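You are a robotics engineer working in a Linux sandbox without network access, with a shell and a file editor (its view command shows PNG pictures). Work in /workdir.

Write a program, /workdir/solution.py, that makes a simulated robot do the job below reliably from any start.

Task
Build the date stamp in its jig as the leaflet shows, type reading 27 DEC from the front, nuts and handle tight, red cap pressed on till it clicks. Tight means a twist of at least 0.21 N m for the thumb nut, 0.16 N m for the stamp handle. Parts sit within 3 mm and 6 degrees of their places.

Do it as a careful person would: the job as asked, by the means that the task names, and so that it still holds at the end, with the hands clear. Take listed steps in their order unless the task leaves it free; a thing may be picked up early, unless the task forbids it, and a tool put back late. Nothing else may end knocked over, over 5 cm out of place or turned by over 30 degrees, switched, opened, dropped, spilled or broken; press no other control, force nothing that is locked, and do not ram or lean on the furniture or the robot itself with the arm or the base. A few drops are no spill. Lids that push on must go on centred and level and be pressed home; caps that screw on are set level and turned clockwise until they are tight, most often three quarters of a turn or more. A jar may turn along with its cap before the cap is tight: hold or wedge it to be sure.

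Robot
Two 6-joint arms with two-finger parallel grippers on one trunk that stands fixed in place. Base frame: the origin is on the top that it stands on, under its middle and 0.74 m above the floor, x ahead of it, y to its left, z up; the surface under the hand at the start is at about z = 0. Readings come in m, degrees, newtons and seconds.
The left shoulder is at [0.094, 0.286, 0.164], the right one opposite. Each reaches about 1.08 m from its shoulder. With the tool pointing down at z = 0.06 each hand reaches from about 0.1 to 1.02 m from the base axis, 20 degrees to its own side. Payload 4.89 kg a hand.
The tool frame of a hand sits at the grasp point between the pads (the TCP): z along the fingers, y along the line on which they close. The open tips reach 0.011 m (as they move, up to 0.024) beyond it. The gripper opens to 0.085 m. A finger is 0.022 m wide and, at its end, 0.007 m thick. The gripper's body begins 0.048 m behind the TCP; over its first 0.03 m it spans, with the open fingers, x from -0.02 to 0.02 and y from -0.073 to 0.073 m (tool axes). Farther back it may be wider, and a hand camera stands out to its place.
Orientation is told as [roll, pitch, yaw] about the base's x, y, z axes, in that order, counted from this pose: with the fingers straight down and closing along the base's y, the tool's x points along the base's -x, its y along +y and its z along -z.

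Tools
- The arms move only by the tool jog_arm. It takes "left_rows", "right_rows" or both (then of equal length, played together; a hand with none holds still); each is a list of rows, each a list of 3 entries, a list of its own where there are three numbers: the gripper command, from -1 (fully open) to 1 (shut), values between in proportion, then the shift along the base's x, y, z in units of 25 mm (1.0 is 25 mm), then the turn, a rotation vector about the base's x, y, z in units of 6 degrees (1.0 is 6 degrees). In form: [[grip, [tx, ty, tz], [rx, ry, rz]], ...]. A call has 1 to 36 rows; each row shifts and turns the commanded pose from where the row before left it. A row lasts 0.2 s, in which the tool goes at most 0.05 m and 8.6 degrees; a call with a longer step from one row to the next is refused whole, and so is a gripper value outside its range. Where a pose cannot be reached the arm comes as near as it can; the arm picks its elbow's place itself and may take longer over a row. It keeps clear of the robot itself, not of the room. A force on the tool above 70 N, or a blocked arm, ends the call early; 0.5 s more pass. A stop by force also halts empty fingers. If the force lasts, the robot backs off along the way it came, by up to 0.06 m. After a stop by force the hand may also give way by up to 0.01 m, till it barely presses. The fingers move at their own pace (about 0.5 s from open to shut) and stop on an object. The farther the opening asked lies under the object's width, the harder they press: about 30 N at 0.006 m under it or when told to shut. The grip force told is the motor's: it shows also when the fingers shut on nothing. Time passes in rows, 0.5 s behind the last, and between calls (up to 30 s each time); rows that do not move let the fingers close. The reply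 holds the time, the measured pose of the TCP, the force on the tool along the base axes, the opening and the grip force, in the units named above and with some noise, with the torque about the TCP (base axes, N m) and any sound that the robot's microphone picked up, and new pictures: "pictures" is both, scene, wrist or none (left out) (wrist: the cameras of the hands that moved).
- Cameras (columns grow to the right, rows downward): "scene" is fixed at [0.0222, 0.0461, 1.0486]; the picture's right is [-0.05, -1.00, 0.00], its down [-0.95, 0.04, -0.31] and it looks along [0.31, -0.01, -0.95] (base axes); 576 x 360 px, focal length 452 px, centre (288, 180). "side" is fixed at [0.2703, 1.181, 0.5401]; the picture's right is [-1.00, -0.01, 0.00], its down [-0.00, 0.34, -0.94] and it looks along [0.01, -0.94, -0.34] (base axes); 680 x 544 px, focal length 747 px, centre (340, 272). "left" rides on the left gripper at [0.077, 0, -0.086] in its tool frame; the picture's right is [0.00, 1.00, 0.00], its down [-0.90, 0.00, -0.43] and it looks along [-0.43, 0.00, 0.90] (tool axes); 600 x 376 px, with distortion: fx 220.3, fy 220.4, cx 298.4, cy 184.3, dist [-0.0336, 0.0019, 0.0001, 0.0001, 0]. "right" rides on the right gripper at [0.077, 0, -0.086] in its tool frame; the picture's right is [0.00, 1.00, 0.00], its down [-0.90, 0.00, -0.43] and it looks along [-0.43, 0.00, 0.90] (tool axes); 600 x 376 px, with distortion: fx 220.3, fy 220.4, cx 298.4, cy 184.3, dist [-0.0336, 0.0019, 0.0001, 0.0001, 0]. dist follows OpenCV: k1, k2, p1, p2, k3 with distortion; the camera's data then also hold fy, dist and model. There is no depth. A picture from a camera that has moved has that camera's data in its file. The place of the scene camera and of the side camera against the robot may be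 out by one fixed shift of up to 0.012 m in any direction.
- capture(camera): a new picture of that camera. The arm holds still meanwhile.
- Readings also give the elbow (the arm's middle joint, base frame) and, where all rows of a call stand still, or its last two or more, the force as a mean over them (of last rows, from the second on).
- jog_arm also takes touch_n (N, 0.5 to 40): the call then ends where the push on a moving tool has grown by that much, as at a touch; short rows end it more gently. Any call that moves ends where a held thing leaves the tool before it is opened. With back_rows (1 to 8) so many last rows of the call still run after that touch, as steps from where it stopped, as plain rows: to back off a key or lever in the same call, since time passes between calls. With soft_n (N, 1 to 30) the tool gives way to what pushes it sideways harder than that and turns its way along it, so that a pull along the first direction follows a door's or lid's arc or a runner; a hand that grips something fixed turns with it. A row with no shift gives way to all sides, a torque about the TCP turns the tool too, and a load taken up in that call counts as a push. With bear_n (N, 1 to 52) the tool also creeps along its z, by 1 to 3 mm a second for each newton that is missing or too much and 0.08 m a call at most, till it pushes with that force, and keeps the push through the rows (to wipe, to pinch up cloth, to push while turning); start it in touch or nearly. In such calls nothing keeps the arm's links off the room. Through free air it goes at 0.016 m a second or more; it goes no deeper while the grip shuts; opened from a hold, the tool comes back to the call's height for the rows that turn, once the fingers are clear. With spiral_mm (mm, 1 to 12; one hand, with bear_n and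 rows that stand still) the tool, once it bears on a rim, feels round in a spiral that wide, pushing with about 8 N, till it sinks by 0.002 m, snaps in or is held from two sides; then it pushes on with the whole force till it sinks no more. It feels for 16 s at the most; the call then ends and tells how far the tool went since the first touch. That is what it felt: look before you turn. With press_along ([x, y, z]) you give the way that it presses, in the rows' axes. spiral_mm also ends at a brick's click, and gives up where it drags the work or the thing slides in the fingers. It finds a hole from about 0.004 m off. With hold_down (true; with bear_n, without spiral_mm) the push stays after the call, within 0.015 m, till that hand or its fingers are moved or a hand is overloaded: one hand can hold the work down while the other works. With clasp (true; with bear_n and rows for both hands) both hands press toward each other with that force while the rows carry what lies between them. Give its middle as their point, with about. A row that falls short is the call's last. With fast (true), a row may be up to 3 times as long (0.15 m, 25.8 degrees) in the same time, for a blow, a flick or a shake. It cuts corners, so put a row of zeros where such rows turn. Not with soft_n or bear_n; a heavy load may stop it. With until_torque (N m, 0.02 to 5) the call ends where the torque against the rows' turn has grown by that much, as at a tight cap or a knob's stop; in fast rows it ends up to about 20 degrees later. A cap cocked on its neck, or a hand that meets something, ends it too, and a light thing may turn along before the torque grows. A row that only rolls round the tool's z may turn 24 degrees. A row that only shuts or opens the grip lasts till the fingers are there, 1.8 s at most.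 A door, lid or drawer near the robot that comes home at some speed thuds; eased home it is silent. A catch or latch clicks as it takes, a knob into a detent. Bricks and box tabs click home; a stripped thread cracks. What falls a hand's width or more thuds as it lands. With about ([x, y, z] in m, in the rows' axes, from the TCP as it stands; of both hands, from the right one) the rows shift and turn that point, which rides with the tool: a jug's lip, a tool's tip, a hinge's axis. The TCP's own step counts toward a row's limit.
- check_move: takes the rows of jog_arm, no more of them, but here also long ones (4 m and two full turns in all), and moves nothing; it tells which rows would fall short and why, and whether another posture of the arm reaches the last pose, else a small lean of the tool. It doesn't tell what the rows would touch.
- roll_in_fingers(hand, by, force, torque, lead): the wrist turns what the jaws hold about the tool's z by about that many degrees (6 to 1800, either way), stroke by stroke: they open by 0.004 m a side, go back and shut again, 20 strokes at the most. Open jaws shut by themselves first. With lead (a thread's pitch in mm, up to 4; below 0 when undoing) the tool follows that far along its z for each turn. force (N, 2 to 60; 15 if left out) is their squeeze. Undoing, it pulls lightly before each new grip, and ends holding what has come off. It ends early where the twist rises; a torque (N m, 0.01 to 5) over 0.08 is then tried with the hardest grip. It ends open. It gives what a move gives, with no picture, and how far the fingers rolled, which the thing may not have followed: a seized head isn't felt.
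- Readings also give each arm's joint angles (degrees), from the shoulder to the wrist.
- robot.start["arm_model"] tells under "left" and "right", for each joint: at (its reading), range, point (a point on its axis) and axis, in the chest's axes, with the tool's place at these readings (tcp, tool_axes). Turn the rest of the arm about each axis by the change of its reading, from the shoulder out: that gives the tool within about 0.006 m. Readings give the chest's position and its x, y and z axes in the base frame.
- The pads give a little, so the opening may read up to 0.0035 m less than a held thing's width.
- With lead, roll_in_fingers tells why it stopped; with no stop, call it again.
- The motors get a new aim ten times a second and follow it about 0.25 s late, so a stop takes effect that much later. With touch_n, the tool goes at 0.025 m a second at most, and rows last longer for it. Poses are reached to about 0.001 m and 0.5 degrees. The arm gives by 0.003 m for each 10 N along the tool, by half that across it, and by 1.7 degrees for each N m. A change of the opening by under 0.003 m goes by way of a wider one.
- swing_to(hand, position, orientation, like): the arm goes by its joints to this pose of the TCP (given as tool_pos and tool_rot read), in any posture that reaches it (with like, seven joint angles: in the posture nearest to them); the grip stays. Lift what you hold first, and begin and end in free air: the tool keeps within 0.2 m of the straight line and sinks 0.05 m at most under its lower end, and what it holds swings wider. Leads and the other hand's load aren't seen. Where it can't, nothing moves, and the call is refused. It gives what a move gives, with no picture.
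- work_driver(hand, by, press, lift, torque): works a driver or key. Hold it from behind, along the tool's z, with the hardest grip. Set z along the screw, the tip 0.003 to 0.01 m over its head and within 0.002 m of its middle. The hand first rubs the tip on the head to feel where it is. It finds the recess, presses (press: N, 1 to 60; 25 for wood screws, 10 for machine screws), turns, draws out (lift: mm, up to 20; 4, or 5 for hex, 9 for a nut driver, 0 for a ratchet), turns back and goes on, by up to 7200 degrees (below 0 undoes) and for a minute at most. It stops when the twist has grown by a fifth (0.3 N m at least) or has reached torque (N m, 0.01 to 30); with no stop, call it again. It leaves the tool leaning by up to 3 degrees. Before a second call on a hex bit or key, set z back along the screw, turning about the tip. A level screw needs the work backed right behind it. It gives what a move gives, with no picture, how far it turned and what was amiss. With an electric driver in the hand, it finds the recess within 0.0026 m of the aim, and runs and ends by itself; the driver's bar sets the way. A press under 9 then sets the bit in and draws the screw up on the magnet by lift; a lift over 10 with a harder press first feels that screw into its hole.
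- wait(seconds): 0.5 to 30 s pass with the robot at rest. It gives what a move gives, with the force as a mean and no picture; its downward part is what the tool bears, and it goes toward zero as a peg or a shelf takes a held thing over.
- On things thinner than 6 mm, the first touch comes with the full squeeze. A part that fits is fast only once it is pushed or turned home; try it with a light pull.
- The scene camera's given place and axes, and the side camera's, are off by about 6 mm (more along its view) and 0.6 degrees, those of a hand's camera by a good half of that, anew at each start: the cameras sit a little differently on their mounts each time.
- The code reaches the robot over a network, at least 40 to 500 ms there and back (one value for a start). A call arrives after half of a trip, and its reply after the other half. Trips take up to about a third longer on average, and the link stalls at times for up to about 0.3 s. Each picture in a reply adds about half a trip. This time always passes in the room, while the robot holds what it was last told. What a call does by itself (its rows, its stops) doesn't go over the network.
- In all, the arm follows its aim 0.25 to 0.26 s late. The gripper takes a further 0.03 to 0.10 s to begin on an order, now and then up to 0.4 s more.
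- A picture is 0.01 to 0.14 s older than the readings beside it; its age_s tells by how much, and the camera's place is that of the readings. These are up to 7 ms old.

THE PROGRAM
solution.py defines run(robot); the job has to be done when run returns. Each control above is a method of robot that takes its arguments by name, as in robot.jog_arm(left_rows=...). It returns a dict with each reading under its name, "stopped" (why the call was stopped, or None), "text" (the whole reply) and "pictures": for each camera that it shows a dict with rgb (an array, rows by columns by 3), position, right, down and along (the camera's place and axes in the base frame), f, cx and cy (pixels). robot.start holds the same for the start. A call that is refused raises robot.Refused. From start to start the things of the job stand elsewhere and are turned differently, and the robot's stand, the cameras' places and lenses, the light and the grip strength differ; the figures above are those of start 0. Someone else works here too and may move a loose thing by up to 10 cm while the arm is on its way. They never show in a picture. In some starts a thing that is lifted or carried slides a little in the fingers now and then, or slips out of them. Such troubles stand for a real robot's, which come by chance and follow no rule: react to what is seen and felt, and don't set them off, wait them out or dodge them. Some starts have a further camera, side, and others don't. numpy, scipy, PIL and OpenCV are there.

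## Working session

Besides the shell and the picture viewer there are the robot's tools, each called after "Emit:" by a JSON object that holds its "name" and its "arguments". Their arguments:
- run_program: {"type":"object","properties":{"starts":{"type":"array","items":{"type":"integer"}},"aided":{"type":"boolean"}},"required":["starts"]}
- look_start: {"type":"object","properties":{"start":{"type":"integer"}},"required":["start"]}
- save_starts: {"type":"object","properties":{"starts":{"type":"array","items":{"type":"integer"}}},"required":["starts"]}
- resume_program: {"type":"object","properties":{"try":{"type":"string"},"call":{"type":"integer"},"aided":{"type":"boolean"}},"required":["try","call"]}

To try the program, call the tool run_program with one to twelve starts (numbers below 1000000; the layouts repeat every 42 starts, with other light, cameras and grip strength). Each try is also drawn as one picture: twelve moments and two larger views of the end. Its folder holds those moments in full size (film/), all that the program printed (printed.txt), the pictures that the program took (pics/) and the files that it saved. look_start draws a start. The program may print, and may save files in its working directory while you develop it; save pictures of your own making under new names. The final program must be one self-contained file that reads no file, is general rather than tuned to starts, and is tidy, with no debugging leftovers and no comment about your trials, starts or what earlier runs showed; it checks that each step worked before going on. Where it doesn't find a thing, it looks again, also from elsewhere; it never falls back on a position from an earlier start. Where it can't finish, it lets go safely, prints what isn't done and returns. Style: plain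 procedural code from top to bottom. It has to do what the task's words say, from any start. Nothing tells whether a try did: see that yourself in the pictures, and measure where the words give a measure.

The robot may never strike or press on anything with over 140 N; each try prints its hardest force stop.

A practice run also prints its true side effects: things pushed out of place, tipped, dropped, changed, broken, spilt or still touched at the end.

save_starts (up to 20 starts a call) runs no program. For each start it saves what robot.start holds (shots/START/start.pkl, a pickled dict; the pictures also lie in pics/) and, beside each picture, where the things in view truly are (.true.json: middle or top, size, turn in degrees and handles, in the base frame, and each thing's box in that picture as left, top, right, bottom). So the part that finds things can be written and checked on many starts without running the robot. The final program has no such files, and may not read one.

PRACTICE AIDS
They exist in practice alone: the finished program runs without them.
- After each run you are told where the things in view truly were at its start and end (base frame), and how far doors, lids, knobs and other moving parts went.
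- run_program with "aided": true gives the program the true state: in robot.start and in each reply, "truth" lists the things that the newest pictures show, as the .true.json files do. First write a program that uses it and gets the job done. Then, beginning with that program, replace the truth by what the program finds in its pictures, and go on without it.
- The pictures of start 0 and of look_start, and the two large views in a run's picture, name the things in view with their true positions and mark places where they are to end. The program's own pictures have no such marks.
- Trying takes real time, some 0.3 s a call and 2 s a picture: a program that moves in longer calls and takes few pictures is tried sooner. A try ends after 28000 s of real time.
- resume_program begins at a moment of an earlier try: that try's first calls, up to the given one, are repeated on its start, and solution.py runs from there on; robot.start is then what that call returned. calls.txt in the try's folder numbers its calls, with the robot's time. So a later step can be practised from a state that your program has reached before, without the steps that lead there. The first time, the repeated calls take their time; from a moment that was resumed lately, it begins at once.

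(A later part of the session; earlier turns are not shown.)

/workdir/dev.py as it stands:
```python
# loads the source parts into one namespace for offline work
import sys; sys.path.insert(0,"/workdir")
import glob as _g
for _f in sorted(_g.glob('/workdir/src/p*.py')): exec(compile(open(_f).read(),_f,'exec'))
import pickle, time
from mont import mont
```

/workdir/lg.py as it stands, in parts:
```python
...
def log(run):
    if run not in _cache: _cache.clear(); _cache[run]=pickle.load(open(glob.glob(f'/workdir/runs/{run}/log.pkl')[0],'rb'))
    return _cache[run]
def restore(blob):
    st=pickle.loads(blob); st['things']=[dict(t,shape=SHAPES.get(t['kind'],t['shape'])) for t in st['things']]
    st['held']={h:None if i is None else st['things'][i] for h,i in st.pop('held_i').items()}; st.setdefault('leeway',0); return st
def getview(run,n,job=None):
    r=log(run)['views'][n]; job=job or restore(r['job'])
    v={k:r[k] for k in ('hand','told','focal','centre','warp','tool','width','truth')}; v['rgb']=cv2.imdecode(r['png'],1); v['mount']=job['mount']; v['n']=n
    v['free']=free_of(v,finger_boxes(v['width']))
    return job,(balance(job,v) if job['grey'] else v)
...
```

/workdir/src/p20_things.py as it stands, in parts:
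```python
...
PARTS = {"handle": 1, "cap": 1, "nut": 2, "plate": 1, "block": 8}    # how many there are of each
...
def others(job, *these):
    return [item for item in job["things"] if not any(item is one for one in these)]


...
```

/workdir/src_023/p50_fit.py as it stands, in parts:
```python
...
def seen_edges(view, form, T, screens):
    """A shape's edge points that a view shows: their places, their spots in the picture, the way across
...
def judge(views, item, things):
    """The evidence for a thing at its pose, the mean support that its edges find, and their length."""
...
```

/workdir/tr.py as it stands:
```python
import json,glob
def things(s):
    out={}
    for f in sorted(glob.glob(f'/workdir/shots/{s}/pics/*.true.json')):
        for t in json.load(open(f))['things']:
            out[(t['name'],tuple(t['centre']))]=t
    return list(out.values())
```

```bash
cd /workdir && cat src/p90_work.py
```

```text
# ---------------------------------------------------------------------------
# Handling the parts.
# ---------------------------------------------------------------------------

def withdraw(job, hand):
    """Draws an empty hand back along its fingers till it is in free air."""
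    here, width = tool(job, hand), jaw_width(job, hand)
    for back in range(0, 101, 10):
        if room(job, hand, [backed(here, back)], max(width, IDLE_WIDTH), job["things"]) > FREE_AIR + 6:
            break
        if not in_reach(job, hand, backed(here, back + 10)):
            break
    if back:
        move_to(job, hand, backed(here, back), 12)
    if abs(job["width"][hand] - IDLE_WIDTH) > 3:
        set_jaws(job, hand, IDLE_WIDTH)


def release(job, hand, item):
    job["held"][hand] = None
    set_jaws(job, hand, item["width"] + 10)


def squeeze(job, hand, item, opening):
    """Shuts the jaws, and makes sure that they hold something as wide as the part."""
    set_jaws(job, hand, 0.0)
    if not -4 < jaw_width(job, hand) - item["width"] < 2.5:
        set_jaws(job, hand, opening)
        raise Lost(f"the fingers missed the {item['kind']}")


def may_be(item, sign):
    """Whether a part may be the one with a sign. A block that stands and was seen from close by must show it."""
    if sign is None or item["sign"] == sign:
        return True
    return item["match"] < 0.8 if item["pose"][2, 2] < 0.9 else item["match"] < 0.7 and not item.get("seen")


def inspect(job, item, seat):
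    """Looks closely at a part, if it can with the hand that is to take it. Gives the views."""
    plan = plan_grip(job, item, seat, others(job, item))
    hand = plan["hand"] if plan else nearer_hand(middle_of(item))
    views = look_closely(job, hand, item, plan["tool"] if plan else tool(job, hand))
    sight(job, item, views)
    item["seen"] = True
    return views


def allow_leeway(job):
    """Lets the arm go a little nearer to the wall, and the hand brush the cloth."""
    job["leeway"] = LEEWAY
    for shirt in all_of(job, "shirt"):
        shirt["shape"]["cloud"] = shirt["shape"]["core"]


def hover_over(job, item, seat):
    """Brings a hand to the start of the best grip on a part that it can get to. Gives the plan."""
    for attempt in range(8):
        plan = plan_grip(job, item, seat, others(job, item))
        if plan is None or attempt == 3:
            allow_leeway(job)
            plan = plan_grip(job, item, seat, others(job, item))
        if plan is None:
            break
        if travel(job, plan["hand"], backed(plan["tool"], plan["hover"]), [plan["tool"], shifted(plan["tool"], 35 * UP)]):
            return plan
        job["barred"].append((plan["hand"], plan["tool"]))
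    raise Lost(f"no hand gets at the {item['kind']}")


def grasp(job, item, seat, views):
    """Takes hold of a part that the views show. Gives the plan that it followed, or None."""
    plan = hover_over(job, item, seat)
    hand = plan["hand"]
    set_jaws(job, hand, plan["opening"])
    confirm(job, item, views + [take_view(job, hand)])
    T = item["pose"] @ plan["pose"]
    if np.linalg.norm(turn_between(plan["tool"], T)) > 10 or not may_be(item, seat["sign"]):
        return None
    move_to(job, hand, backed(T, min(plan["hover"], 45)))
    if move_to(job, hand, T, 5, touch_n=6):
        settle(job, hand, T, 0.8)
    elif np.linalg.norm(tool(job, hand)[:3, 3] - T[:3, 3]) < 3:
        move_to(job, hand, backed(tool(job, hand), 1.5))
    else:
        job["barred"].append((hand, T))
        raise Lost(f"the fingers met something on the way to the {item['kind']}")
    item.update(width=plan["width"], grip=plan["pose"], found=item["pose"], slid=0.0)
    squeeze(job, hand, item, plan["opening"])
    miss = carry(inverse(tool(job, hand)), T[:3, 3])
    item["in_hand"] = shifted(inverse(plan["pose"]), miss * (1, 0, 1))
    job["held"][hand] = item
    return plan


def set_down(job, hand, seat):
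    """Puts what a hand holds on the open table, so that it can be taken in a better way; or else back."""
    item = job["held"][hand]
    spots = islice(free_spots(job, hand, item, seat), 6)
    goal = next((T for T in spots if travel(job, hand, shifted(T, 45 * UP), [T])), None)
    if goal is None:
        goal = item["found"] @ inverse(item["in_hand"])
        job["barred"].append((hand, goal))
        if not travel(job, hand, shifted(goal, 35 * UP), [goal]):
            raise Stuck(f"there is no place to put the {item['kind']} down")
    move_to(job, hand, shifted(goal, 22 * UP), 8)
    move_to(job, hand, shifted(goal, -6 * UP), 2, touch_n=4)
    release(job, hand, item)
    withdraw(job, hand)


def drag(job, hand, seat):
    """Slides what a hand holds by one end to where it can be taken in the middle."""
    item = job["held"][hand]
    poses = way_to_drag(job, hand, item, seat)
    if poses is None:
        job["barred"].append((hand, tool(job, hand)))
    else:
        move(job, hand, [shifted(T, 0.7 * UP) for T in poses], touch_n=8)
    job["held"][hand] = None
    set_jaws(job, hand, item["width"] + 8)
    withdraw(job, hand)


def offset_from(item, seat):
    """How far a part is beside its seat and above it, and by how much it is turned from how it should sit."""
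    local = inverse(seat_pose(seat)) @ item["pose"]
    turned = angle(local[:3, 2], UP)
    if len(SPINS[item["kind"]]) <= 2:
        turned = min(np.linalg.norm(turn_between(pose(turn=UP * spin), local)) for spin in SPINS[item["kind"]])
    return np.hypot(*local[:2, 3]), local[2, 3], turned


def started(item, seat):
    """Whether a part has gone well into or onto its seat."""
    beside, above, turned = offset_from(item, seat)
    return beside < 3.5 and turned < 8 and above < {"nut": 10.0, "handle": 9.0, "cap": 4.0}.get(item["kind"], 8.0)


def first_tool(job, hand, kind, tools):
    """Of the tool's poses at a seat, the one with the longest way to turn on for a screw, else the handiest."""
    rolls = np.array([posture(job, hand, T)["roll"] for T in tools])
    if kind not in THREADS:
        return tools[np.abs(rolls - posture(job, hand, tool(job, hand))["roll"] / 2).argmin()]
    runs = np.concatenate([[0], np.cumsum(np.diff(rolls) > 30)])
    return tools[np.flatnonzero(runs == np.bincount(runs).argmax())[-1]]


def aim_at_seat(job, hand, seat):
    """Looks at the load and the seat together. Gives the tool's pose that unites them, or None."""
    item, base, view = job["held"][hand], seat["base"], take_view(job, hand)
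    check_load(job, hand, view)
    base["pose"] = refine([view], base, others(job, base), FIRM, (2.5, 2, 1.5))["pose"]
    tools = seat_tools(job, hand, item["kind"], inverse(item["in_hand"]), item["width"], seat, others(job, item))
    return next((T for T in tools if np.linalg.norm(turn_between(tool(job, hand), T)) < 11), None)


def lower_onto(job, hand, seat):
    """Carries a part to its seat and lowers it till it rests there. Tells whether it does."""
    item = job["held"][hand]
    entry = ENTRY[item["kind"]]
    tools = seat_tools(job, hand, item["kind"], inverse(item["in_hand"]), item["width"], seat, others(job, item))
    goal = first_tool(job, hand, item["kind"], tools) if tools else None
    if goal is None or not travel(job, hand, shifted(goal, UP * (entry + 35)), [goal]):
        return False
    for attempt in range(4):
        for _ in range(1 if attempt else 2):
            goal = aim_at_seat(job, hand, seat)
            if goal is None:
                move_by(job, hand, 30 * UP)
                return False
            goal = shifted(goal, bool(attempt) * job["chance"].normal(size=3) * (0.4, 0.4, 0))
            move_to(job, hand, shifted(goal, UP * (entry + 5)), 5, touch_n=6)
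            settle(job, hand, shifted(goal, UP * (entry + 5)), 0.55)
        depth = -UP * (entry + 8)
        move_by(job, hand, depth, 2, touch_n=8 if item["kind"] in ("block", "plate") else 4)
        if not started(item, seat) and offset_from(item, seat)[1] > entry - 4:
            move(job, hand, [tool(job, hand)] * 3, bear_n=8, spiral_mm=3)
        if started(item, seat):
            return True
        move_by(job, hand, UP * max(0, entry + 8 - offset_from(item, seat)[1]), 5)
    move_by(job, hand, 30 * UP)
    return False


def free_roll(job, hand, item, T, way):
    """How far the tool can roll from T, clockwise from above or against it."""
    things, turn = others(job, item), 0
    while turn < 300 and room(job, hand, [T @ pose(turn=UP * way * (turn + 12))], item["width"] + 12, things) > 2.5:
        turn += 12
    return turn


def run_down(job, plan, seat, depth):
    """Turns a nut or the handle so far down its thread, stroke by stroke, or till it is snug."""
    hand = plan["hand"]
    item, here = job["held"][hand], tool(job, hand)
    pitch, above = THREADS[item["kind"]]["pitch"], offset_from(item, seat)[1]
    seated = pose_from_axes(seat_pose(seat)[:3, 3] + UP * plan["pose"][2, 3], here[:3, 1], -UP)
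    forth, back = (free_roll(job, hand, item, seated, way) for way in (1, -1))
    stroke, step, to_go, pivot = forth, 8, 360 * depth / pitch, item["pose"][:3, 3]
    while to_go > 0:
        here, stroke = tool(job, hand), min(stroke, to_go)
        turns = np.linspace(0, stroke, int(stroke / step) + 2)[1:]
        poses = [nudged(here, np.array([0, 0, -pitch * turn / 360, 0, 0, -turn]), pivot) for turn in turns]
        snug = not move(job, hand, poses, until_torque=0.08)
        to_go, above = to_go - stroke, above - pitch * stroke / 360
        if snug or to_go <= 0:
            break
        job["held"][hand] = None
        set_jaws(job, hand, item["width"] + 10)
        lowered = shifted(seated, UP * max(above, 0))
        move(job, hand, [lowered @ pose(turn=UP * turn) for turn in np.linspace(forth, -back, (forth + back) // 22 + 2)])
        squeeze(job, hand, item, item["width"] + 10)
        stroke, step, pivot = max(forth + back, 24), 12, tool(job, hand)[:3, 3]


def tighten(job, plan, item, seat):
    """Screws a nut or the handle home, and lets go of it. Tells whether it took the full twist."""
    hand, thread = plan["hand"], THREADS[item["kind"]]
    run_down(job, plan, seat, offset_from(item, seat)[1] + 2.5 * thread["pitch"])
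    job["held"][hand], job["width"][hand] = None, item["width"] + 10
    for _ in range(2):
        job["reading"] = job["robot"].roll_in_fingers(hand=hand, by=540, lead=thread["pitch"], torque=thread["twist"])
        if "torque asked for" in str(job["reading"]["stopped"]):
            return True
    return False


def press_home(job, hand):
    """Presses the cap down till it clicks. Tells whether it did."""
    for options in ({"bear_n": 16}, {"bear_n": 24, "spiral_mm": 2}):
        if "snap" in job["heard"] or "click" in job["heard"]:
            break
        move(job, hand, [tool(job, hand)] * 8, **options)
    return "snap" in job["heard"] or "click" in job["heard"]


def sits_right(job, item, seat, views):
    """Whether the views show a part on its seat. A nut that is not yet tight may stand a little higher."""
    things, spins = others(job, item), [seat_pose(seat) @ pose(turn=UP * spin) for spin in SPINS[item["kind"]]]
    seated = dict(item, pose=min(spins, key=lambda T: np.linalg.norm(turn_between(item["pose"], T))))
    fit = max((refine(views, seated, things, LEVEL, reaches) for reaches in ((2, 1.5, 1.5), (6, 4, 3, 2, 1.5))),
              key=lambda fit: fit["evidence"])
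    if seat["sign"] is not None:
        fit = read_sign(views, fit, things)
    beside, above, turned = offset_from(fit, seat)
    if len(views) < 2 or fit["support"] < FAIR_SUPPORT[item["kind"]] or fit["sign"] != seat["sign"]:
        return False
    slack = NUT_SLACK * (item["kind"] == "nut" and not seat.get("tighten"))
    right = beside < 2.5 and -2.2 < above < 2.2 + slack and turned < 5
    item["pose"] = shifted(fit["pose"], -above * UP) if right and not slack else fit["pose"]
    return right


def place_part(job, item, seat):
    """One attempt to get a part onto its seat, or at least into a better place. Tells whether it is fitted."""
    kind, views = item["kind"], inspect(job, item, seat)
    if kind not in ROUND and started(item, seat) and sits_right(job, item, seat, views):
        return True
    plan = grasp(job, item, seat, views) if may_be(item, seat["sign"]) else None
    if plan is None:
        return False
    hand, fast = plan["hand"], True
    if not plan["lifts"]:
        drag(job, hand, seat)
        return False
    if not (plan["plain"] and started(item, seat)):
        move_by(job, hand, 35 * UP, 5, touch_n=15)
        job["heard"] = ""
        if not (plan["direct"] and lower_onto(job, hand, seat)):
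            set_down(job, hand, seat)
            return False
    elif kind not in THREADS:
        move_by(job, hand, -8 * UP, 1, touch_n=4)
    if kind == "cap":
        fast = press_home(job, hand)
    elif kind == "handle" or seat.get("tighten"):
        fast = tighten(job, plan, item, seat)
    elif kind == "nut":
        run_down(job, plan, seat, min(offset_from(item, seat)[1], THREADS[kind]["run"]) - NUT_SLACK)
    release(job, hand, item)
    item["pose"] = shifted(item["pose"], -UP * offset_from(item, seat)[1])
    withdraw(job, hand)
    return sits_right(job, item, seat, look_closely(job, hand, item, tool(job, hand))) and fast


def choose(job, seat):
    """The loose part that is likeliest to be the right one for a seat, or None."""
    loose = [item for item in all_of(job, seat["kind"]) if not item["fitted"] and may_be(item, seat["sign"])]
    if seat["sign"] is not None:
        return max(loose, key=lambda item: item["matches"][seat["sign"]], default=None)
    return min(loose, key=lambda item: (not started(item, seat), item.get("attempts", 0) // 3, -round(item["pose"][2, 2], 1),
                                        np.linalg.norm(middle_of(item) - seat_pose(seat)[:3, 3])), default=None)


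def install(job, seat):
    """Finds the part for a seat and fits it there. When it is lost, it is looked for nearby, then everywhere."""
    losses = 0
    for _ in range(16):
        item = choose(job, seat)
        if item is None:
            survey(job)
            continue
        item["attempts"] = item.get("attempts", 0) + 1
        try:
            item["fitted"] = place_part(job, item, seat)
        except Lost as lost:
            print(f"{seat['name']}: {lost}; looking again")
            for hand in SIDES:
                withdraw(job, hand)
            job["things"], losses = others(job, item), losses + 1
            if losses % 2:
                search_near(job, item["kind"], middle_of(item))
            else:
                survey(job)
        if item["fitted"]:
            seat["part"], job["barred"], job["leeway"] = item, [], 0
            return
    raise Stuck(f"the {seat['name']} " + ("would not go to its place" if item else "is not in sight"))


def check_type(job, seats):
    """Reads the whole line of type from the front, and sets again any block that is amiss."""
    frame = seats[0]["base"]
    for _ in range(3):
        place = carry(frame["pose"], (0, 0, 50))
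        hand = max(SIDES, key=lambda hand: np.linalg.norm(tool(job, hand)[:3, 3] - parking(hand)[:3, 3]))
        views = look_at(job, hand, place, tool_at(place), 40, (50, -50))
        amiss = [seat for seat in seats if not sits_right(job, seat["part"], seat, views)]
        if not amiss:
            return
        for seat in amiss:
            seat.pop("part")["fitted"] = False
            install(job, seat)
    raise Stuck("the type does not stay in its pockets")


def tighten_nuts(job, seats):
    """Tightens both nuts, the higher one first, and then that one again."""
    first, second = sorted(seats, key=lambda seat: -offset_from(seat["part"], seat)[1])
    for seat in (first, second, first):
        seat["tighten"], seat.pop("part")["fitted"] = True, False
        install(job, seat)


def let_go(job):
    """Puts down whatever is still in a hand, and takes the hands away."""
    for hand in SIDES:
        try:
            if job["held"][hand] is not None:
                move_by(job, hand, -UP * job["held"][hand]["pose"][2, 3], 5, touch_n=4)
                release(job, hand, job["held"][hand])
        except Lost as lost:
            print(lost)
        withdraw(job, hand)
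    for hand in SIDES:
        try:
            park(job, hand)
        except Stuck as stuck:
            print(stuck)


# The stamp in the leaflet's order: what each step is called, its part and sign, what that goes on, and where on it.
STEPS = ([(f"type block {sign}", "block", sign, "frame", (x, 0, 14)) for sign, x in TYPE.items()]
         + [("top plate", "plate", None, "frame", (0, 0, 54))]
         + [(f"{side} thumb nut", "nut", None, "frame", (x, 0, 62)) for side, x in zip(("left", "right"), POSTS)]
         + [("handle", "handle", None, "plate", (0, 0, 8)), ("red cap", "cap", None, "handle", (0, 0, 67))])


def take_step(job, seats, seat):
    """Finishes what a part will cover or rest on, and fits the part."""
    if seat["kind"] == "plate":
        check_type(job, [other for other in seats if other["kind"] == "block"])
    if seat["kind"] == "handle":
        tighten_nuts(job, [other for other in seats if other["kind"] == "nut"])
    seat["base"] = next(item for item in all_of(job, seat["on"]) if item["fitted"])
    install(job, seat)
    print(f"{seat['name']}: fitted")


def run(robot):
    job = new_job(robot)
    seats = [dict(zip(("name", "kind", "sign", "on", "place"), step)) for step in STEPS]
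    try:
        clear_the_view(job)
        survey(job)
        for seat in seats:
            take_step(job, seats, seat)
    except (Stuck, robot.Refused) as trouble:
        print(f"Stopped: {trouble}. Not done: {', '.join(seat['name'] for seat in seats if 'part' not in seat)}.")
    let_go(job)
```

```bash
cd /workdir && cat layer.py lg.py t9.py ed.py build.py sl.sh; ls runs | tail -30
```

```text
# ---- development layer: logging only ----
import pickle as _pk, time as _tm, traceback as _tb, os as _os
np.set_printoptions(suppress=True, precision=1, linewidth=200)
_L = {'calls': 0, 'truth': [], 'views': [], 'job': None, 't0': _tm.time(), 'states': []}
def _kind(n):
    for k in ('block','plate','nut','cap','handle','jig','frame','case','board','leaflet','shirt'):
        if k in n: return k
_F = open('log.txt', 'w')
def _p(*a): print('[%d %.0fs]' % (_L['calls'], _L['job']['reading']['t'] if _L['job'] else 0), *a, flush=True, file=_F)
def _err(it):
    c = [t for t in _L['truth'] if _kind(t['name']) == it['kind']]
    if not c: return ''
    m = middle_of(it); t = min(c, key=lambda t: np.linalg.norm(np.array(t['centre']) * 1000 - m))
    o = ' ERR %s tilt %s' % (m - np.array(t['centre']) * 1000, t.get('tilt'))
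    if it['kind'] in ('block', 'plate', 'frame'): o += ' dyaw %.1f' % ((np.degrees(np.arctan2(it['pose'][1, 0], it['pose'][0, 0])) - t['yaw'] + 90) % 180 - 90)
    return o
def _d(it):
    return '%s%s at %s tilt %.0f s%.2f%s' % (it['kind'], it['sign'] or '', middle_of(it), angle(it['pose'][:3, 2], UP), it.get('support', 0), ' m%.2f' % it['match'] if 'match' in it else '')
class _R:
    def __init__(s, r): s._r = r; s.start = r.start; s.Refused = r.Refused
    def __getattr__(s, n):
        def f(**k):
            _L['calls'] += 1
            try: r = getattr(s._r, n)(**k)
            except s._r.Refused as e:
                _p('REFUSED', n, str(e)[:200]); raise
            if n == 'capture' and r.get('truth'): _L['truth'] = r['truth']['things'] if isinstance(r['truth'], dict) else r['truth']
            if 'bear_n' in k: _p('   bear', {a: b for a, b in k.items() if 'rows' not in a}, {a: b for a, b in r.items() if a.startswith('left_' if 'left_rows' in k else 'right_') and a.endswith(('tool_pos', 'contact_force'))})
            if n == 'check_move':
                if 'fall short' in r['text']: _p('   short:', r['text'][:160].replace('\n', ' '))
            elif r.get('stopped') or r.get('heard') or 'out of reach' in r['text']:
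                h = k.get('hand') or k.get('camera') or ('left' if 'left_rows' in k else 'right')
                _p('   stop', n, {a: b for a, b in k.items() if 'rows' not in a}, str(r.get('stopped'))[:75], 'heard', r.get('heard'), 'F', r[h + '_contact_force'], 'Tz', r[h + '_ft_torque'][2], 'z %.1f' % (1000 * r[h + '_tool_pos'][2]), 'OOR' * ('out of reach' in r['text']), r.get('fingers rolled', ''))
            return r
        return f
def _slim(job):
    return _pk.dumps({k: v for k, v in job.items() if k != 'robot'} | {'things': [dict(t, shape=None if t['kind'] in SHAPES else t['shape']) for t in job['things']], 'held': None,
        'held_i': {h: next((i for i, t in enumerate(job['things']) if t is v), None) for h, v in job['held'].items()}, 'reading': {k: v for k, v in job['reading'].items() if k not in ('pictures', 'truth')}})
def _wrap(name, after=None, before=None):
    f = globals()[name]
    def g(*a, **k):
        t = _tm.process_time()
        if before: before(*a, **k)
        try: r = f(*a, **k)
        except (Lost, Stuck) as e:
            _p(name, 'raised', e); raise
        if after: after(r, _tm.process_time() - t, *a, **k)
        return r
    globals()[name] = g
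def _a_view(r, dt, job, hand):
    _L['views'].append({k: v for k, v in r.items() if k in ('hand', 'told', 'focal', 'centre', 'warp', 'tool', 'width')} | {'png': cv2.imencode('.png', r['rgb'])[1], 'truth': _L['truth'], 'call': _L['calls'], 'job': _slim(job)})
    r['n'] = len(_L['views']) - 1
_wrap('take_view', _a_view)
def _a_job(r, dt, robot): _L['job'] = r
_wrap('new_job', _a_job)
def _a_survey(r, dt, job):
    keep = _L['truth']; _L['truth'] = list({(t['name'], tuple(t['centre'])): t for v in _L['views'][-18:] for t in v['truth']}.values())
    _p('survey cpu %.0f' % dt, {k: round(v) for k, v in job['table'].items()}, 'views', len(_L['views']))
    for it in job['things']:
        if it['kind'] != 'shirt': _p('      ', _d(it), _err(it))
    _L['truth'] = keep
_wrap('survey', _a_survey)
_wrap('calibrate', lambda r, dt, job, v: _p('calibrate %.2f n=%d' % (r, len(v)), [(m[:3, 3], turn_between(np.eye(4), m)) for m in job['mount'].values()]))
_wrap('search_near', lambda r, dt, job, kind, p: _p('search_near cpu %.0f' % dt, p, [_d(it) for it in all_of(job, kind) if not it['fitted'] and np.linalg.norm(middle_of(it) - p) < 200]))
_wrap('sight', lambda r, dt, job, it, v: _p(' sight v%s' % [x.get('n') for x in v], _d(it), _err(it), 'cpu %.1f' % dt))
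_wrap('confirm', lambda r, dt, job, it, v: _p(' confirm', _d(it), _err(it)))
def _a_plan(r, dt, job, it, seat, things, most=3):
    if most == 3: _p(' plan cpu %.1f' % dt, r and '%s direct=%s plain=%s w%.0f open%.0f cost%.1f lean %.0f roll %.0f grip %s' % (r['hand'], r['direct'], r['plain'], r['width'], r['opening'], r['cost'], angle(r['tool'][:3, 2], -UP), posture(job, r['hand'], r['tool'])['roll'], r['pose'][:3, 3]))
_wrap('plan_grip', _a_plan)
def _a_grasp(r, dt, job, it, seat, views): _p(' grasp', r and 'width %.1f in_hand %s' % (jaw_width(job, r['hand']), it['in_hand'][:3, 3]))
_wrap('grasp', _a_grasp)
def _b_load(job, hand, view): _L['ih'] = job['held'][hand]['in_hand']
def _a_load(r, dt, job, hand, view):
    it = job['held'][hand]; m = it['shape']['middle']
    _p('  load v%d' % view['n'], 'shift', carry(it['in_hand'], m) - carry(_L['ih'], m), 'turn', turn_between(_L['ih'], it['in_hand']), _err(it), 'Fz', job['reading'][hand + '_contact_force'][2])
_wrap('check_load', _a_load, _b_load)
_wrap('aim_at_seat', lambda r, dt, job, hand, seat: _p('  aim', None if r is None else r[:3, 3] - tool(job, hand)[:3, 3], 'base', seat['base']['pose'][:3, 3], _err(seat['base'])))
def _b_settle(job, hand, goal, within): _L['sc'] = _L['calls']
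_wrap('settle', lambda r, dt, job, hand, goal, within: _p('  settle n%d' % (_L['calls'] - _L['sc']), tool(job, hand)[:3, 3] - goal[:3, 3], turn_between(goal, tool(job, hand))), _b_settle)
_wrap('started', lambda r, dt, it, seat: offset_from(it, seat)[0] < 10 and _p('  started', r, np.array(offset_from(it, seat))))
_wrap('lower_onto', lambda r, dt, *a: _p(' lower_onto', r))
_wrap('free_roll', lambda r, dt, job, hand, it, T, way: _p('  free_roll', way, r, 'roll %.0f' % posture(job, hand, T)['roll'], job['reading'][hand + '_joint angles'][-1]))
_wrap('tighten', lambda r, dt, *a: _p(' tighten', r))
_wrap('run_down', lambda r, dt, job, plan, seat, depth: _p(' run_down %.1f' % depth, 'z %.1f' % tool(job, plan['hand'])[2, 3]))
_wrap('press_home', lambda r, dt, *a: _p(' press_home', r))
_wrap('set_down', lambda r, dt, job, hand, seat: _p(' set_down', tool(job, hand)[:3, 3], 'cpu %.1f' % dt))
def _b_sits(job, it, seat, views): _L['of'] = offset_from; _L['offs'] = []; globals()['offset_from'] = lambda *a: (_L['offs'].append(_L['of'](*a)), _L['offs'][-1])[1]
def _a_sits(r, dt, job, it, seat, views): globals()['offset_from'] = _L['of']; _p(' sits_right v%s' % [x.get('n') for x in views], r, np.array(_L['offs'][-1]), _err(it))
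_wrap('sits_right', _a_sits, _b_sits)
_wrap('route_to', lambda r, dt, job, hand, goal, *a: (r is None or dt > 3) and _p('   route', hand, goal[:3, 3], r and len(r), 'cpu %.1f' % dt))
def _b_step(job, seats, seat):
    _p('==== step', seat['name'], 'real %.0f cpu %.0f' % (_tm.time() - _L['t0'], _tm.process_time()))
    ix = lambda v: next(i for i, t in enumerate(job['things']) if t is v)
    _L['states'].append((seat['name'], _L['calls'], _slim(job), [{k: ix(v) if k in ('base', 'part') else v for k, v in s.items()} for s in seats])); _save()
_wrap('take_step', None, _b_step)
_wrap('install', None, lambda job, seat: _p('== install', seat['name']))
def _save(): _pk.dump({'views': _L['views'], 'states': _L['states']}, open('log.pkl', 'wb'))
def _restore(job, blob):
    st = _pk.loads(blob); st['things'] = [dict(t, shape=SHAPES.get(t['kind'], t['shape'])) for t in st['things']]
    st['held'] = {h: None if i is None else st['things'][i] for h, i in st.pop('held_i').items()}
    job.update({k: v for k, v in st.items() if k not in ('reading', 'parked')}); return job
_run = run
if RESUME and RESUME[0] == 'inject':
    exec(open('/workdir/' + RESUME[1]).read()); RESUME = None
def run(robot):
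    try:
        if RESUME:
            name, calls, blob, seats = [s for s in _pk.load(open('/workdir/runs/%s/log.pkl' % RESUME[0], 'rb'))['states'] if s[1] == int(RESUME[1])][0]
            robot.start.setdefault('arm_model', _pk.load(open('/workdir/shots/0/start.pkl', 'rb'))['arm_model'])
            robot.start.setdefault('chest position', [0.0001, 0.0, 0.1641])
            job = _restore(new_job(_R(robot)), blob); _L['calls'] = calls
            seats = [{k: job['things'][v] if k in ('base', 'part') else v for k, v in s.items()} for s in seats]
            first = [s['name'] for s in seats].index(name)
            if len(RESUME) > 2: exec(open('/workdir/' + RESUME[2]).read(), globals() | locals())
            else:
                try:
                    for seat in seats[first:]: take_step(job, seats, seat)
                except Stuck as e: print('Stopped', e)
                let_go(job)
        else: _run(_R(robot))
    except Exception: print(_tb.format_exc())
    import resource; _p('END real %.0f cpu %.0f rss %d' % (_tm.time() - _L['t0'], _tm.process_time(), resource.getrusage(0).ru_maxrss // 1000)); _save()
exec(open('/workdir/data.py').read())
np.set_printoptions(suppress=True,precision=1,linewidth=200)
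_cache={}
def log(run):
    if run not in _cache: _cache.clear(); _cache[run]=pickle.load(open(glob.glob(f'/workdir/runs/{run}/log.pkl')[0],'rb'))
    return _cache[run]
def restore(blob):
    st=pickle.loads(blob); st['things']=[dict(t,shape=SHAPES.get(t['kind'],t['shape'])) for t in st['things']]
    st['held']={h:None if i is None else st['things'][i] for h,i in st.pop('held_i').items()}; st.setdefault('leeway',0); return st
def getview(run,n,job=None):
    r=log(run)['views'][n]; job=job or restore(r['job'])
    v={k:r[k] for k in ('hand','told','focal','centre','warp','tool','width','truth')}; v['rgb']=cv2.imdecode(r['png'],1); v['mount']=job['mount']; v['n']=n
    v['free']=free_of(v,finger_boxes(v['width']))
    return job,(balance(job,v) if job['grey'] else v)
def held_views(run):
    return [n for n,r in enumerate(log(run)['views']) if any(i is not None for i in pickle.loads(r['job'])['held_i'].values())]
exec(open('/workdir/lg.py').read())
def sv(run):
    L=log(run); job=restore(L['states'][0][2]); job['things']=[t for t in job['things'] if t['kind'] not in PARTS]
    V=[getview(run,n,job)[1] for n,r in enumerate(L['views']) if r['call']<=L['states'][0][1]]
    truth=list({(t['name'],tuple(t['centre'])):t for v in V for t in v['truth']}.values()) or _things(int(run.split('start')[1])%42)
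    return job,V,truth
if __name__=='__main__':
  for pat in sys.argv[1:]:
    for run in sorted(os.path.basename(p) for p in glob.glob('/workdir/runs/'+pat+'*')):
        job,V,truth=sv(run); o=run
        for kind,n in PARTS.items():
            t0=time.time(); F=find_parts(job,V,kind,n,job['things']); job['things']+=F; o+=' %s(%d/%d %.0fs)'%(kind[:3],len(F),n,time.time()-t0)
            for it in F:
                t,e=cmp(it,truth); tl=angle(it['pose'][:3,2],UP)
                if kind=='block': o+=' %s%s'%(it['sign'],'' if NAME[t['name'].split()[-1]]==it['sign'] else '!')
                o+=('%.2f'%it['support'])[1:]+('?' if t is None else '' if np.linalg.norm(e)<3 and abs(tl-t.get('tilt',0))<5 else '[%s %.0f/%.0f]'%(e.round(),tl,t.get('tilt',0)))
        print(o)
import glob
def sub(a,b,f=None):
    fs=[f for f in ([f] if f else glob.glob('/workdir/src/p*.py')) if a in open(f).read()]
    assert len(fs)==1,(a,fs); s=open(fs[0]).read(); assert s.count(a)==1,(a,s.count(a)); open(fs[0],'w').write(s.replace(a,b))
def cut(a,b,new):
    "replace from a up to (not including) b; b None = end of file"
    fs=[f for f in glob.glob('/workdir/src/p*.py') if a in open(f).read()]; assert len(fs)==1,(a,fs)
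    s=open(fs[0]).read(); i=s.index(a); j=len(s) if b is None else s.index(b,i+1); open(fs[0],'w').write(s[:i]+new+s[j:])
import sys,glob
src=''.join(open(f).read() for f in sorted(glob.glob('/workdir/src/p*.py')))
if len(sys.argv)>1 and sys.argv[1]=='final': open('/workdir/solution.py','w').write(src)
else: open('/workdir/solution.py','w').write(src+'\n\nRESUME=%r\n'%(sys.argv[2:] if len(sys.argv)>2 else None)+open('/workdir/layer.py').read())
compile(open('/workdir/solution.py').read(),'s','exec'); print(len(src.splitlines()),'lines')
#!/bin/bash
# short log: sl.sh run [from-pattern]
grep -v "settle\|  aim\|started\|free_roll\|shift \[0. 0. 0.\]" /workdir/runs/$1/log.txt | sed -n "/${2:-.}/,\$p" | sed 's/stopped in row//; s/ hand): /)/; s/the force on the tool changed by as much as/touch/; s/heard None//; s/would fall short//; s/the torque grew by the amount asked/snug/' | cut -c1-${3:-180}
021_start112
022_start112
023_start112
024_start131
024_start132
025_start133
025_start135
025_start136
025_start137
025_start138
025_start139
025_start141
025_start142
026_start143
026_start144
026_start145
026_start147
026_start148
026_start149
026_start150
026_start151
027_start143
029_start154
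029_start158
029_start160
029_start162
029_start165
029_start166
029_start167
029_start198
```

```bash
cd /workdir && cat data.py; head -30 runs/029_start167/log.txt | cut -c1-260; grep -h calibrate runs/02[5-9]*/log.txt | cut -c1-220
```

```text
exec(open('/workdir/dev.py').read())
import types, glob
from tr import things as _things
def tool_from_pic(pic):
    C=pose_from_axes(1000*np.array(pic['position']),pic['down'],pic['along'])
    M=pose_from_axes((77,0,-86),(-0.9026,0,-0.4305),(-0.4305,0,0.9026)); return C@inverse(M)
def fake_job(s):
    st=pickle.load(open(f'/workdir/shots/{s%42}/start.pkl','rb')); st={k:v for k,v in st.items() if k!='pictures'}
    return new_job(types.SimpleNamespace(start=st))
def mkview(job,hand,pic,width):
    pic=dict(pic)
    if pic['rgb'].ndim<3: pic['rgb']=cv2.imdecode(pic['rgb'],1)
    T=tool_from_pic(pic); job['reading']=dict(job['reading'])
    job['reading'].update({hand+'_tool_pos':T[:3,3]/1000,hand+'_tool_rot':Rotation.from_matrix((T@DOWN)[:3,:3]).as_euler('xyz',degrees=True),hand+'_gripper_width':width/1000})
    return view_of(job,hand,pic)
def survey_data(s):
    job=fake_job(s); f=sorted(glob.glob(f'/workdir/runs/*_start{s}/survey.pkl'))
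    if f:
        out,truth=pickle.load(open(f[-1],'rb')); V=[mkview(job,o['hand'],o['pic'],o['width']) for o in out]
    else:
        S=pickle.load(open(f'/workdir/runs/012_start{s}/shots.pkl','rb')); truth=_things(s)
        V=[mkview(job,o['cam'],o['pic'],85) for o in S if o['tag']=='survey']
    return job,V,truth
ALL=[0,2,5,28,32,33,37,8,27,29,34,35,38]
def kind_of(n):
    for k in ('block','plate','nut','cap','handle','jig','frame','case','board','leaflet','shirt'):
        if k in n: return k
def prep(s):
    job,V,truth=survey_data(s); find_grey(job,V); V=[balance(job,v) for v in V]
    return job,V,truth
def true_mid(t): return np.array(t['centre'])*1000
def cmp(item,truth):
    c=[t for t in truth if kind_of(t['name'])==item['kind']]
    if not c: return None,None
    t=min(c,key=lambda t:np.linalg.norm(true_mid(t)-middle_of(item))); return t,middle_of(item)-true_mid(t)
def draw(view,items,place,w=45,k=4,things=()):
    u,v=np.round(project(view,place)); c=cv2.getRectSubPix(view['rgb'],(2*w,2*w),(float(u)-.5,float(v)-.5)); c=cv2.resize(np.clip(c*1.3,0,255).astype(np.uint8),None,fx=k,fy=k,interpolation=cv2.INTER_CUBIC)
    for it in items:
        for x,y in seen_edges(view,it['shape'],it['pose'],[t for t in things if t is not it and t['shape']['pieces']])[1]: cv2.circle(c,(int(round((x-u+w+.5)*k-.5)),int(round((y-v+w+.5)*k-.5))),1,(255,0,255),-1)
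    return c
import os
def prep2(s):
    job,V,truth=prep(s); f=f'/workdir/v/prep{s}.pkl'
    if os.path.exists(f):
        th,m,job['table']=pickle.load(open(f,'rb')); job['things']=[dict(t,shape=SHAPES.get(t['kind'],t['shape'])) for t in th]; job['mount'].update(m)
    else:
        find_surroundings(job,V); calibrate(job,V); pickle.dump((job['things'],job['mount'],job['table']),open(f,'wb'))
    return job,V,truth
NAME={'one':'1','two':'2','five':'5','seven':'7','c':'C','d':'D','e':'E','n':'N'}
[60 67s] calibrate 0.34 n=18 [(array([-1.9,  0.1, -2.1]), array([ 0. , -0.4,  0.3])), (array([-0.4,  4.9,  0.6]), array([-0. ,  0.2, -0. ]))]
[60 67s] survey cpu 31 {'left': 561, 'right': -687, 'back': 636} views 18
[60 67s]        jig at [262.7 -51.9  14. ] tilt 0 s0.00  ERR [ 2.7  3.1 -0. ] tilt 0
[60 67s]        frame at [262.6 -51.5  50.5] tilt 0 s0.00  ERR [2.6 3.5 2.5] tilt 0 dyaw 0.0
[60 67s]        board at [ 262.4 -337.5   10.5] tilt 0 s0.61  ERR [ 2.4 -2.5 -0.5] tilt 0
[60 67s]        case at [302.2 206.1  13. ] tilt 0 s0.58  ERR [ 3.2  3.1 -0. ] tilt 0
[60 67s]        leaflet at [ 519.  -274.2  132.5] tilt 0 s0.48  ERR [ 2.   6.8 -0.5] tilt 0
[60 67s]        handle at [ 212.5 -362.7   43.6] tilt 0 s0.66  ERR [ 2.5 -2.7 -1.4] tilt 0
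[60 67s]        cap at [ 232.5 -425.6   15.5] tilt 0 s0.85  ERR [ 2.5 -2.6 -0.5] tilt 0
[60 67s]        nut at [ 232.5 -307.4   15.5] tilt 0 s0.74  ERR [ 2.5 -2.4 -0.5] tilt 0
[60 67s]        nut at [ 222.5 -224.4   15.5] tilt 0 s0.68  ERR [ 2.5 -2.4 -0.5] tilt 0
[60 67s]        blockN at [333.1 222.4  25.6] tilt 0 s0.78 m0.89  ERR [ 2.1  2.4 -0.4] tilt 0 dyaw 0.9
[60 67s]        blockE at [268.4 151.4  26.8] tilt 0 s0.77 m0.74  ERR [3.4 2.4 0.8] tilt 0 dyaw 0.5
[60 67s]        blockC at [276.4 264.9  25.3] tilt 0 s0.76 m0.90  ERR [ 2.4  2.9 -0.7] tilt 0 dyaw 0.0
[60 67s]        block2 at [213.9 255.7  20. ] tilt 0 s0.73 m0.83  ERR [ 2.9  2.7 -0. ] tilt 0 dyaw 0.7
[60 67s]        blockD at [330.6 184.8  26. ] tilt 0 s0.73 m0.76  ERR [ 2.6  2.8 -0. ] tilt 0 dyaw 0.4
[60 67s]        block1 at [270.9 189.   24.9] tilt 0 s0.72 m0.76  ERR [ 2.9  3.  -1.1] tilt 0 dyaw 0.2
[60 67s]        block5 at [328.8 142.4  25.5] tilt 13 s0.70 m0.63  ERR [ 3.8 -1.6 -0.5] tilt 0 dyaw -1.8
[60 67s]        block7 at [173.5  73.8  20. ] tilt 0 s0.48 m0.37  ERR [2.5 3.8 0. ] tilt 0 dyaw -0.1
[60 67s] ==== step type block 2 real 106 cpu 31
[60 67s] == install type block 2
[60 67s]  plan cpu 0.1 left direct=False plain=False w24 open42 cost6.4 lean 12 roll 149 grip [-3.7  0.  47.4]
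[66 100s]  sight v[18, 19] block2 at [205.8 254.2  20. ] tilt 0 s0.66 m0.90  ERR [-5.2  1.2  0. ] tilt 0 dyaw 0.1 cpu 0.3
[66 100s]  plan cpu 0.0 left direct=False plain=False w24 open42 cost6.4 lean 12 roll 150 grip [-3.7  0.  47.4]
[70 104s]  confirm block2 at [205.6 254.1  20. ] tilt 0 s0.68 m0.92  ERR [-5.4  1.1  0. ] tilt 0 dyaw -0.1
[72 108s]   settle n0 [-0.4  0.4 -0.5] [ 0.2 -0.3 -0. ]
[73 109s]  grasp width 23.8 in_hand [ 6.7  0.  46.7]
[78 116s]    stop jog_arm {'touch_n': 4} stopped in row 14 (left hand): the force on the tool changed by as much as  heard None F [0.0, -0.4, 1.1] Tz 0.05 z 47.1  
[81 123s]  set_down [320.6 352.1  86. ] cpu 0.1
[81 123s]  plan cpu 0.0 left direct=True plain=True w24 open42 cost-0.3 lean 0 roll 102 grip [ 0.   0.  47.8]
[60 58s] calibrate 0.21 n=18 [(array([-1.4,  1.5, -1.2]), array([-0. ,  0.2, -0.3])), (array([-0.5,  2.8,  1.9]), array([-0.2, -0.1, -0.1]))]
[60 53s] calibrate 0.26 n=18 [(array([-1.3,  0.9,  0.2]), array([-0.1, -0.1, -0.2])), (array([ 0. , -2.9,  6.4]), array([0.2, 0.5, 0.1]))]
[60 63s] calibrate 0.21 n=18 [(array([ 1. , -1.2,  1.1]), array([0.1, 0.1, 0.1])), (array([6.2, 1.9, 2.6]), array([ 0.1, -0.2, -0.4]))]
[60 52s] calibrate 0.22 n=18 [(array([-0.7,  2.6, -1.7]), array([-0.1, -0.3,  0.1])), (array([-2. ,  2.9,  3. ]), array([ 0.3, -0.1, -0.2]))]
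[60 52s] calibrate 0.25 n=18 [(array([-0.4,  0. , -1.6]), array([ 0.1, -0.1, -0.1])), (array([ 1.3,  3.9, -6. ]), array([ 0. , -0.2, -0.3]))]
[60 62s] calibrate 0.20 n=18 [(array([-0.3, -1.2,  0.4]), array([-0.2, -0.4,  0.3])), (array([-2.2, -0.3, -1.2]), array([-0.1, -0.3,  0.2]))]
[60 69s] calibrate 0.21 n=18 [(array([ 0.9,  4.4, -1.6]), array([ 0.2, -0.2, -0.1])), (array([ 2.5,  1.2, -0.3]), array([ 0.1, -0. , -0.3]))]
[60 68s] calibrate 0.20 n=18 [(array([-0.6,  0.8, -2.9]), array([-0.5,  0.1, -0. ])), (array([ 0.5,  0.3, -3.4]), array([ 0. ,  0. , -0.1]))]
[60 61s] calibrate 0.20 n=18 [(array([-0.9, -0.7, -3.2]), array([-0.3,  0.2,  0.1])), (array([-0.4, -0.1, -8.3]), array([-0. , -0.1, -0.2]))]
[60 54s] calibrate 0.25 n=18 [(array([ 0.8, -1. ,  3.5]), array([-0.1, -0. ,  0. ])), (array([ 4.3, -1.3, -2.6]), array([-0.1, -0.1, -0. ]))]
[60 81s] calibrate 0.20 n=18 [(array([ 3.7,  0.1, -6.4]), array([-0.2,  0.2,  0.4])), (array([ 2.4, -1.7, -1.4]), array([-0.1, -0.4, -0.1]))]
[60 68s] calibrate 0.22 n=18 [(array([0.7, 4.5, 0.5]), array([ 0. , -0. ,  0.3])), (array([ 5. , -1.8, -3.5]), array([-0.4, -0.1,  0.1]))]
[60 60s] calibrate 0.25 n=18 [(array([ 0.8, -2.2,  1.7]), array([-0.3, -0.4,  0.4])), (array([-0.9,  3.1, -4. ]), array([-0.3, -0.1,  0.3]))]
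[60 55s] calibrate 0.27 n=18 [(array([ 2. , -4.9,  0.8]), array([ 0.1,  0.2, -0.2])), (array([-1.3, -0.3,  8.3]), array([-0.2,  0.3,  0.3]))]
[60 64s] calibrate 0.21 n=18 [(array([ 1.3, -2.5, -5.2]), array([-0.7,  0.3,  0.3])), (array([ 3. , -2.3, -5.4]), array([-0. , -0.4, -0.3]))]
[60 61s] calibrate 0.20 n=18 [(array([ 0.2,  2.7, -1.4]), array([-0. , -0.3,  0. ])), (array([ 2.3,  2.4, -1. ]), array([0.2, 0.1, 0. ]))]
[60 78s] calibrate 0.24 n=18 [(array([-0.1, -0.9, -0.6]), array([ 0.1, -0.1, -0.6])), (array([-1.5,  0.4, -2.7]), array([-0.1,  0.1, -0.1]))]
[60 52s] calibrate 0.19 n=18 [(array([ 4. , -0. ,  3.5]), array([ 0.1, -0. ,  0.1])), (array([-1.3, -0.3,  0.8]), array([-0.3,  0.1, -0. ]))]
[60 55s] calibrate 0.23 n=18 [(array([-0.6,  3.3, -2.3]), array([-0.2,  0.3, -0. ])), (array([-0.6,  3.7,  1.3]), array([-0.1, -0.5,  0.1]))]
[60 60s] calibrate 0.24 n=18 [(array([ 2.1, -0.3,  0.1]), array([ 0.2, -0.2,  0. ])), (array([ 0.9,  4.8, -1.1]), array([ 0. , -0.1, -0.1]))]
[60 62s] calibrate 0.25 n=18 [(array([-0.3,  2.4, -8.1]), array([-0.2, -0.2,  0.1])), (array([-1.7,  2. , -2.6]), array([ 0.3, -0.1,  0. ]))]
[60 53s] calibrate 0.23 n=18 [(array([ 4.3,  2.8, -2.4]), array([-0. ,  0.1,  0.1])), (array([-0.8,  2.4,  5.1]), array([-0.2, -0. ,  0.1]))]
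[60 67s] calibrate 0.34 n=18 [(array([-1.9,  0.1, -2.1]), array([ 0. , -0.4,  0.3])), (array([-0.4,  4.9,  0.6]), array([-0. ,  0.2, -0. ]))]
[60 66s] calibrate 0.19 n=18 [(array([ 1.6,  0. , -1.1]), array([ 0.2,  0.3, -0.1])), (array([ 1.4,  2.3, -1.9]), array([-0. , -0.1,  0.1]))]
```

```bash
cd /workdir && cat > t34.py <<'E'
exec(open('/workdir/lg.py').read())
run=sys.argv[1]
L=log(run); job=restore(L['states'][0][2]); job['things']=[t for t in job['things'] if t['kind'] not in PARTS]
V=[getview(run,n,job)[1] for n,r in enumerate(L['views']) if r['call']<=L['states'][0][1]]
truth=list({(t['name'],tuple(t['centre'])):t for v in V for t in v['truth']}.values())
st=[t for t in job['things'] if t['kind'] in ('jig','frame','case','board')]
ims=[]
for v in V:
    c=cv2.resize(np.clip(v['rgb']*1.2,0,255).astype(np.uint8),None,fx=1,fy=1)
    for it in st:
        for x,y in seen_edges(v,it['shape'],it['pose'],[t for t in job['things'] if t is not it and t['shape']['pieces']])[1]: c[int(round(y)),int(round(x))]=(255,0,255)
    cv2.putText(c,'%d %s'%(v['n'],v['hand']),(5,20),0,0.6,(255,255,0),2); ims.append(c)
    print(v['n'],v['hand'],[('%s %.2f'%(it['kind'],judge([v],it,others(job,it))['support'])) for it in st], v['focal'], v['centre'], v['warp'])
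ims=ims[:18]
cv2.imwrite('v/cal.png',np.vstack([np.hstack(ims[i:i+3]) for i in (0,3,12,15)])[...,::-1])
E
python3 t34.py 029_start167
```

```text
0 left ['jig 0.73', 'frame 0.76', 'board 0.00', 'case 0.74'] [220.3 220.4] [298.4 184.3] [-0.  0.]
1 left ['jig 0.69', 'frame 0.76', 'board 0.00', 'case 0.73'] [220.3 220.4] [298.4 184.3] [-0.  0.]
2 left ['jig 0.71', 'frame 0.82', 'board 0.60', 'case 0.77'] [220.3 220.4] [298.4 184.3] [-0.  0.]
3 left ['jig 0.69', 'frame 0.90', 'board 0.58', 'case 0.67'] [220.3 220.4] [298.4 184.3] [-0.  0.]
4 left ['jig 0.70', 'frame 0.85', 'board 0.60', 'case 0.76'] [220.3 220.4] [298.4 184.3] [-0.  0.]
5 left ['jig 0.56', 'frame 0.73', 'board 0.63', 'case 0.70'] [220.3 220.4] [298.4 184.3] [-0.  0.]
6 right ['jig 0.40', 'frame 0.75', 'board 0.75', 'case 0.51'] [220.3 220.4] [298.4 184.3] [-0.  0.]
7 right ['jig 0.40', 'frame 0.74', 'board 0.75', 'case 0.43'] [220.3 220.4] [298.4 184.3] [-0.  0.]
8 right ['jig 0.47', 'frame 0.74', 'board 0.77', 'case 0.60'] [220.3 220.4] [298.4 184.3] [-0.  0.]
9 right ['jig 0.59', 'frame 0.80', 'board 0.69', 'case 0.61'] [220.3 220.4] [298.4 184.3] [-0.  0.]
10 right ['jig 0.51', 'frame 0.79', 'board 0.73', 'case 0.58'] [220.3 220.4] [298.4 184.3] [-0.  0.]
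11 right ['jig 0.42', 'frame 0.70', 'board 0.77', 'case 0.55'] [220.3 220.4] [298.4 184.3] [-0.  0.]
12 right ['jig 0.24', 'frame 0.35', 'board 0.55', 'case 0.00'] [220.3 220.4] [298.4 184.3] [-0.  0.]
13 right ['jig 0.64', 'frame 0.75', 'board 0.73', 'case 0.55'] [220.3 220.4] [298.4 184.3] [-0.  0.]
14 right ['jig 0.72', 'frame 0.92', 'board 0.00', 'case 0.73'] [220.3 220.4] [298.4 184.3] [-0.  0.]
15 left ['jig 0.72', 'frame 0.77', 'board 0.63', 'case 0.00'] [220.3 220.4] [298.4 184.3] [-0.  0.]
16 left ['jig 0.78', 'frame 0.80', 'board 0.60', 'case 0.73'] [220.3 220.4] [298.4 184.3] [-0.  0.]
17 left ['jig 0.27', 'frame 0.35', 'board 0.00', 'case 0.41'] [220.3 220.4] [298.4 184.3] [-0.  0.]
```

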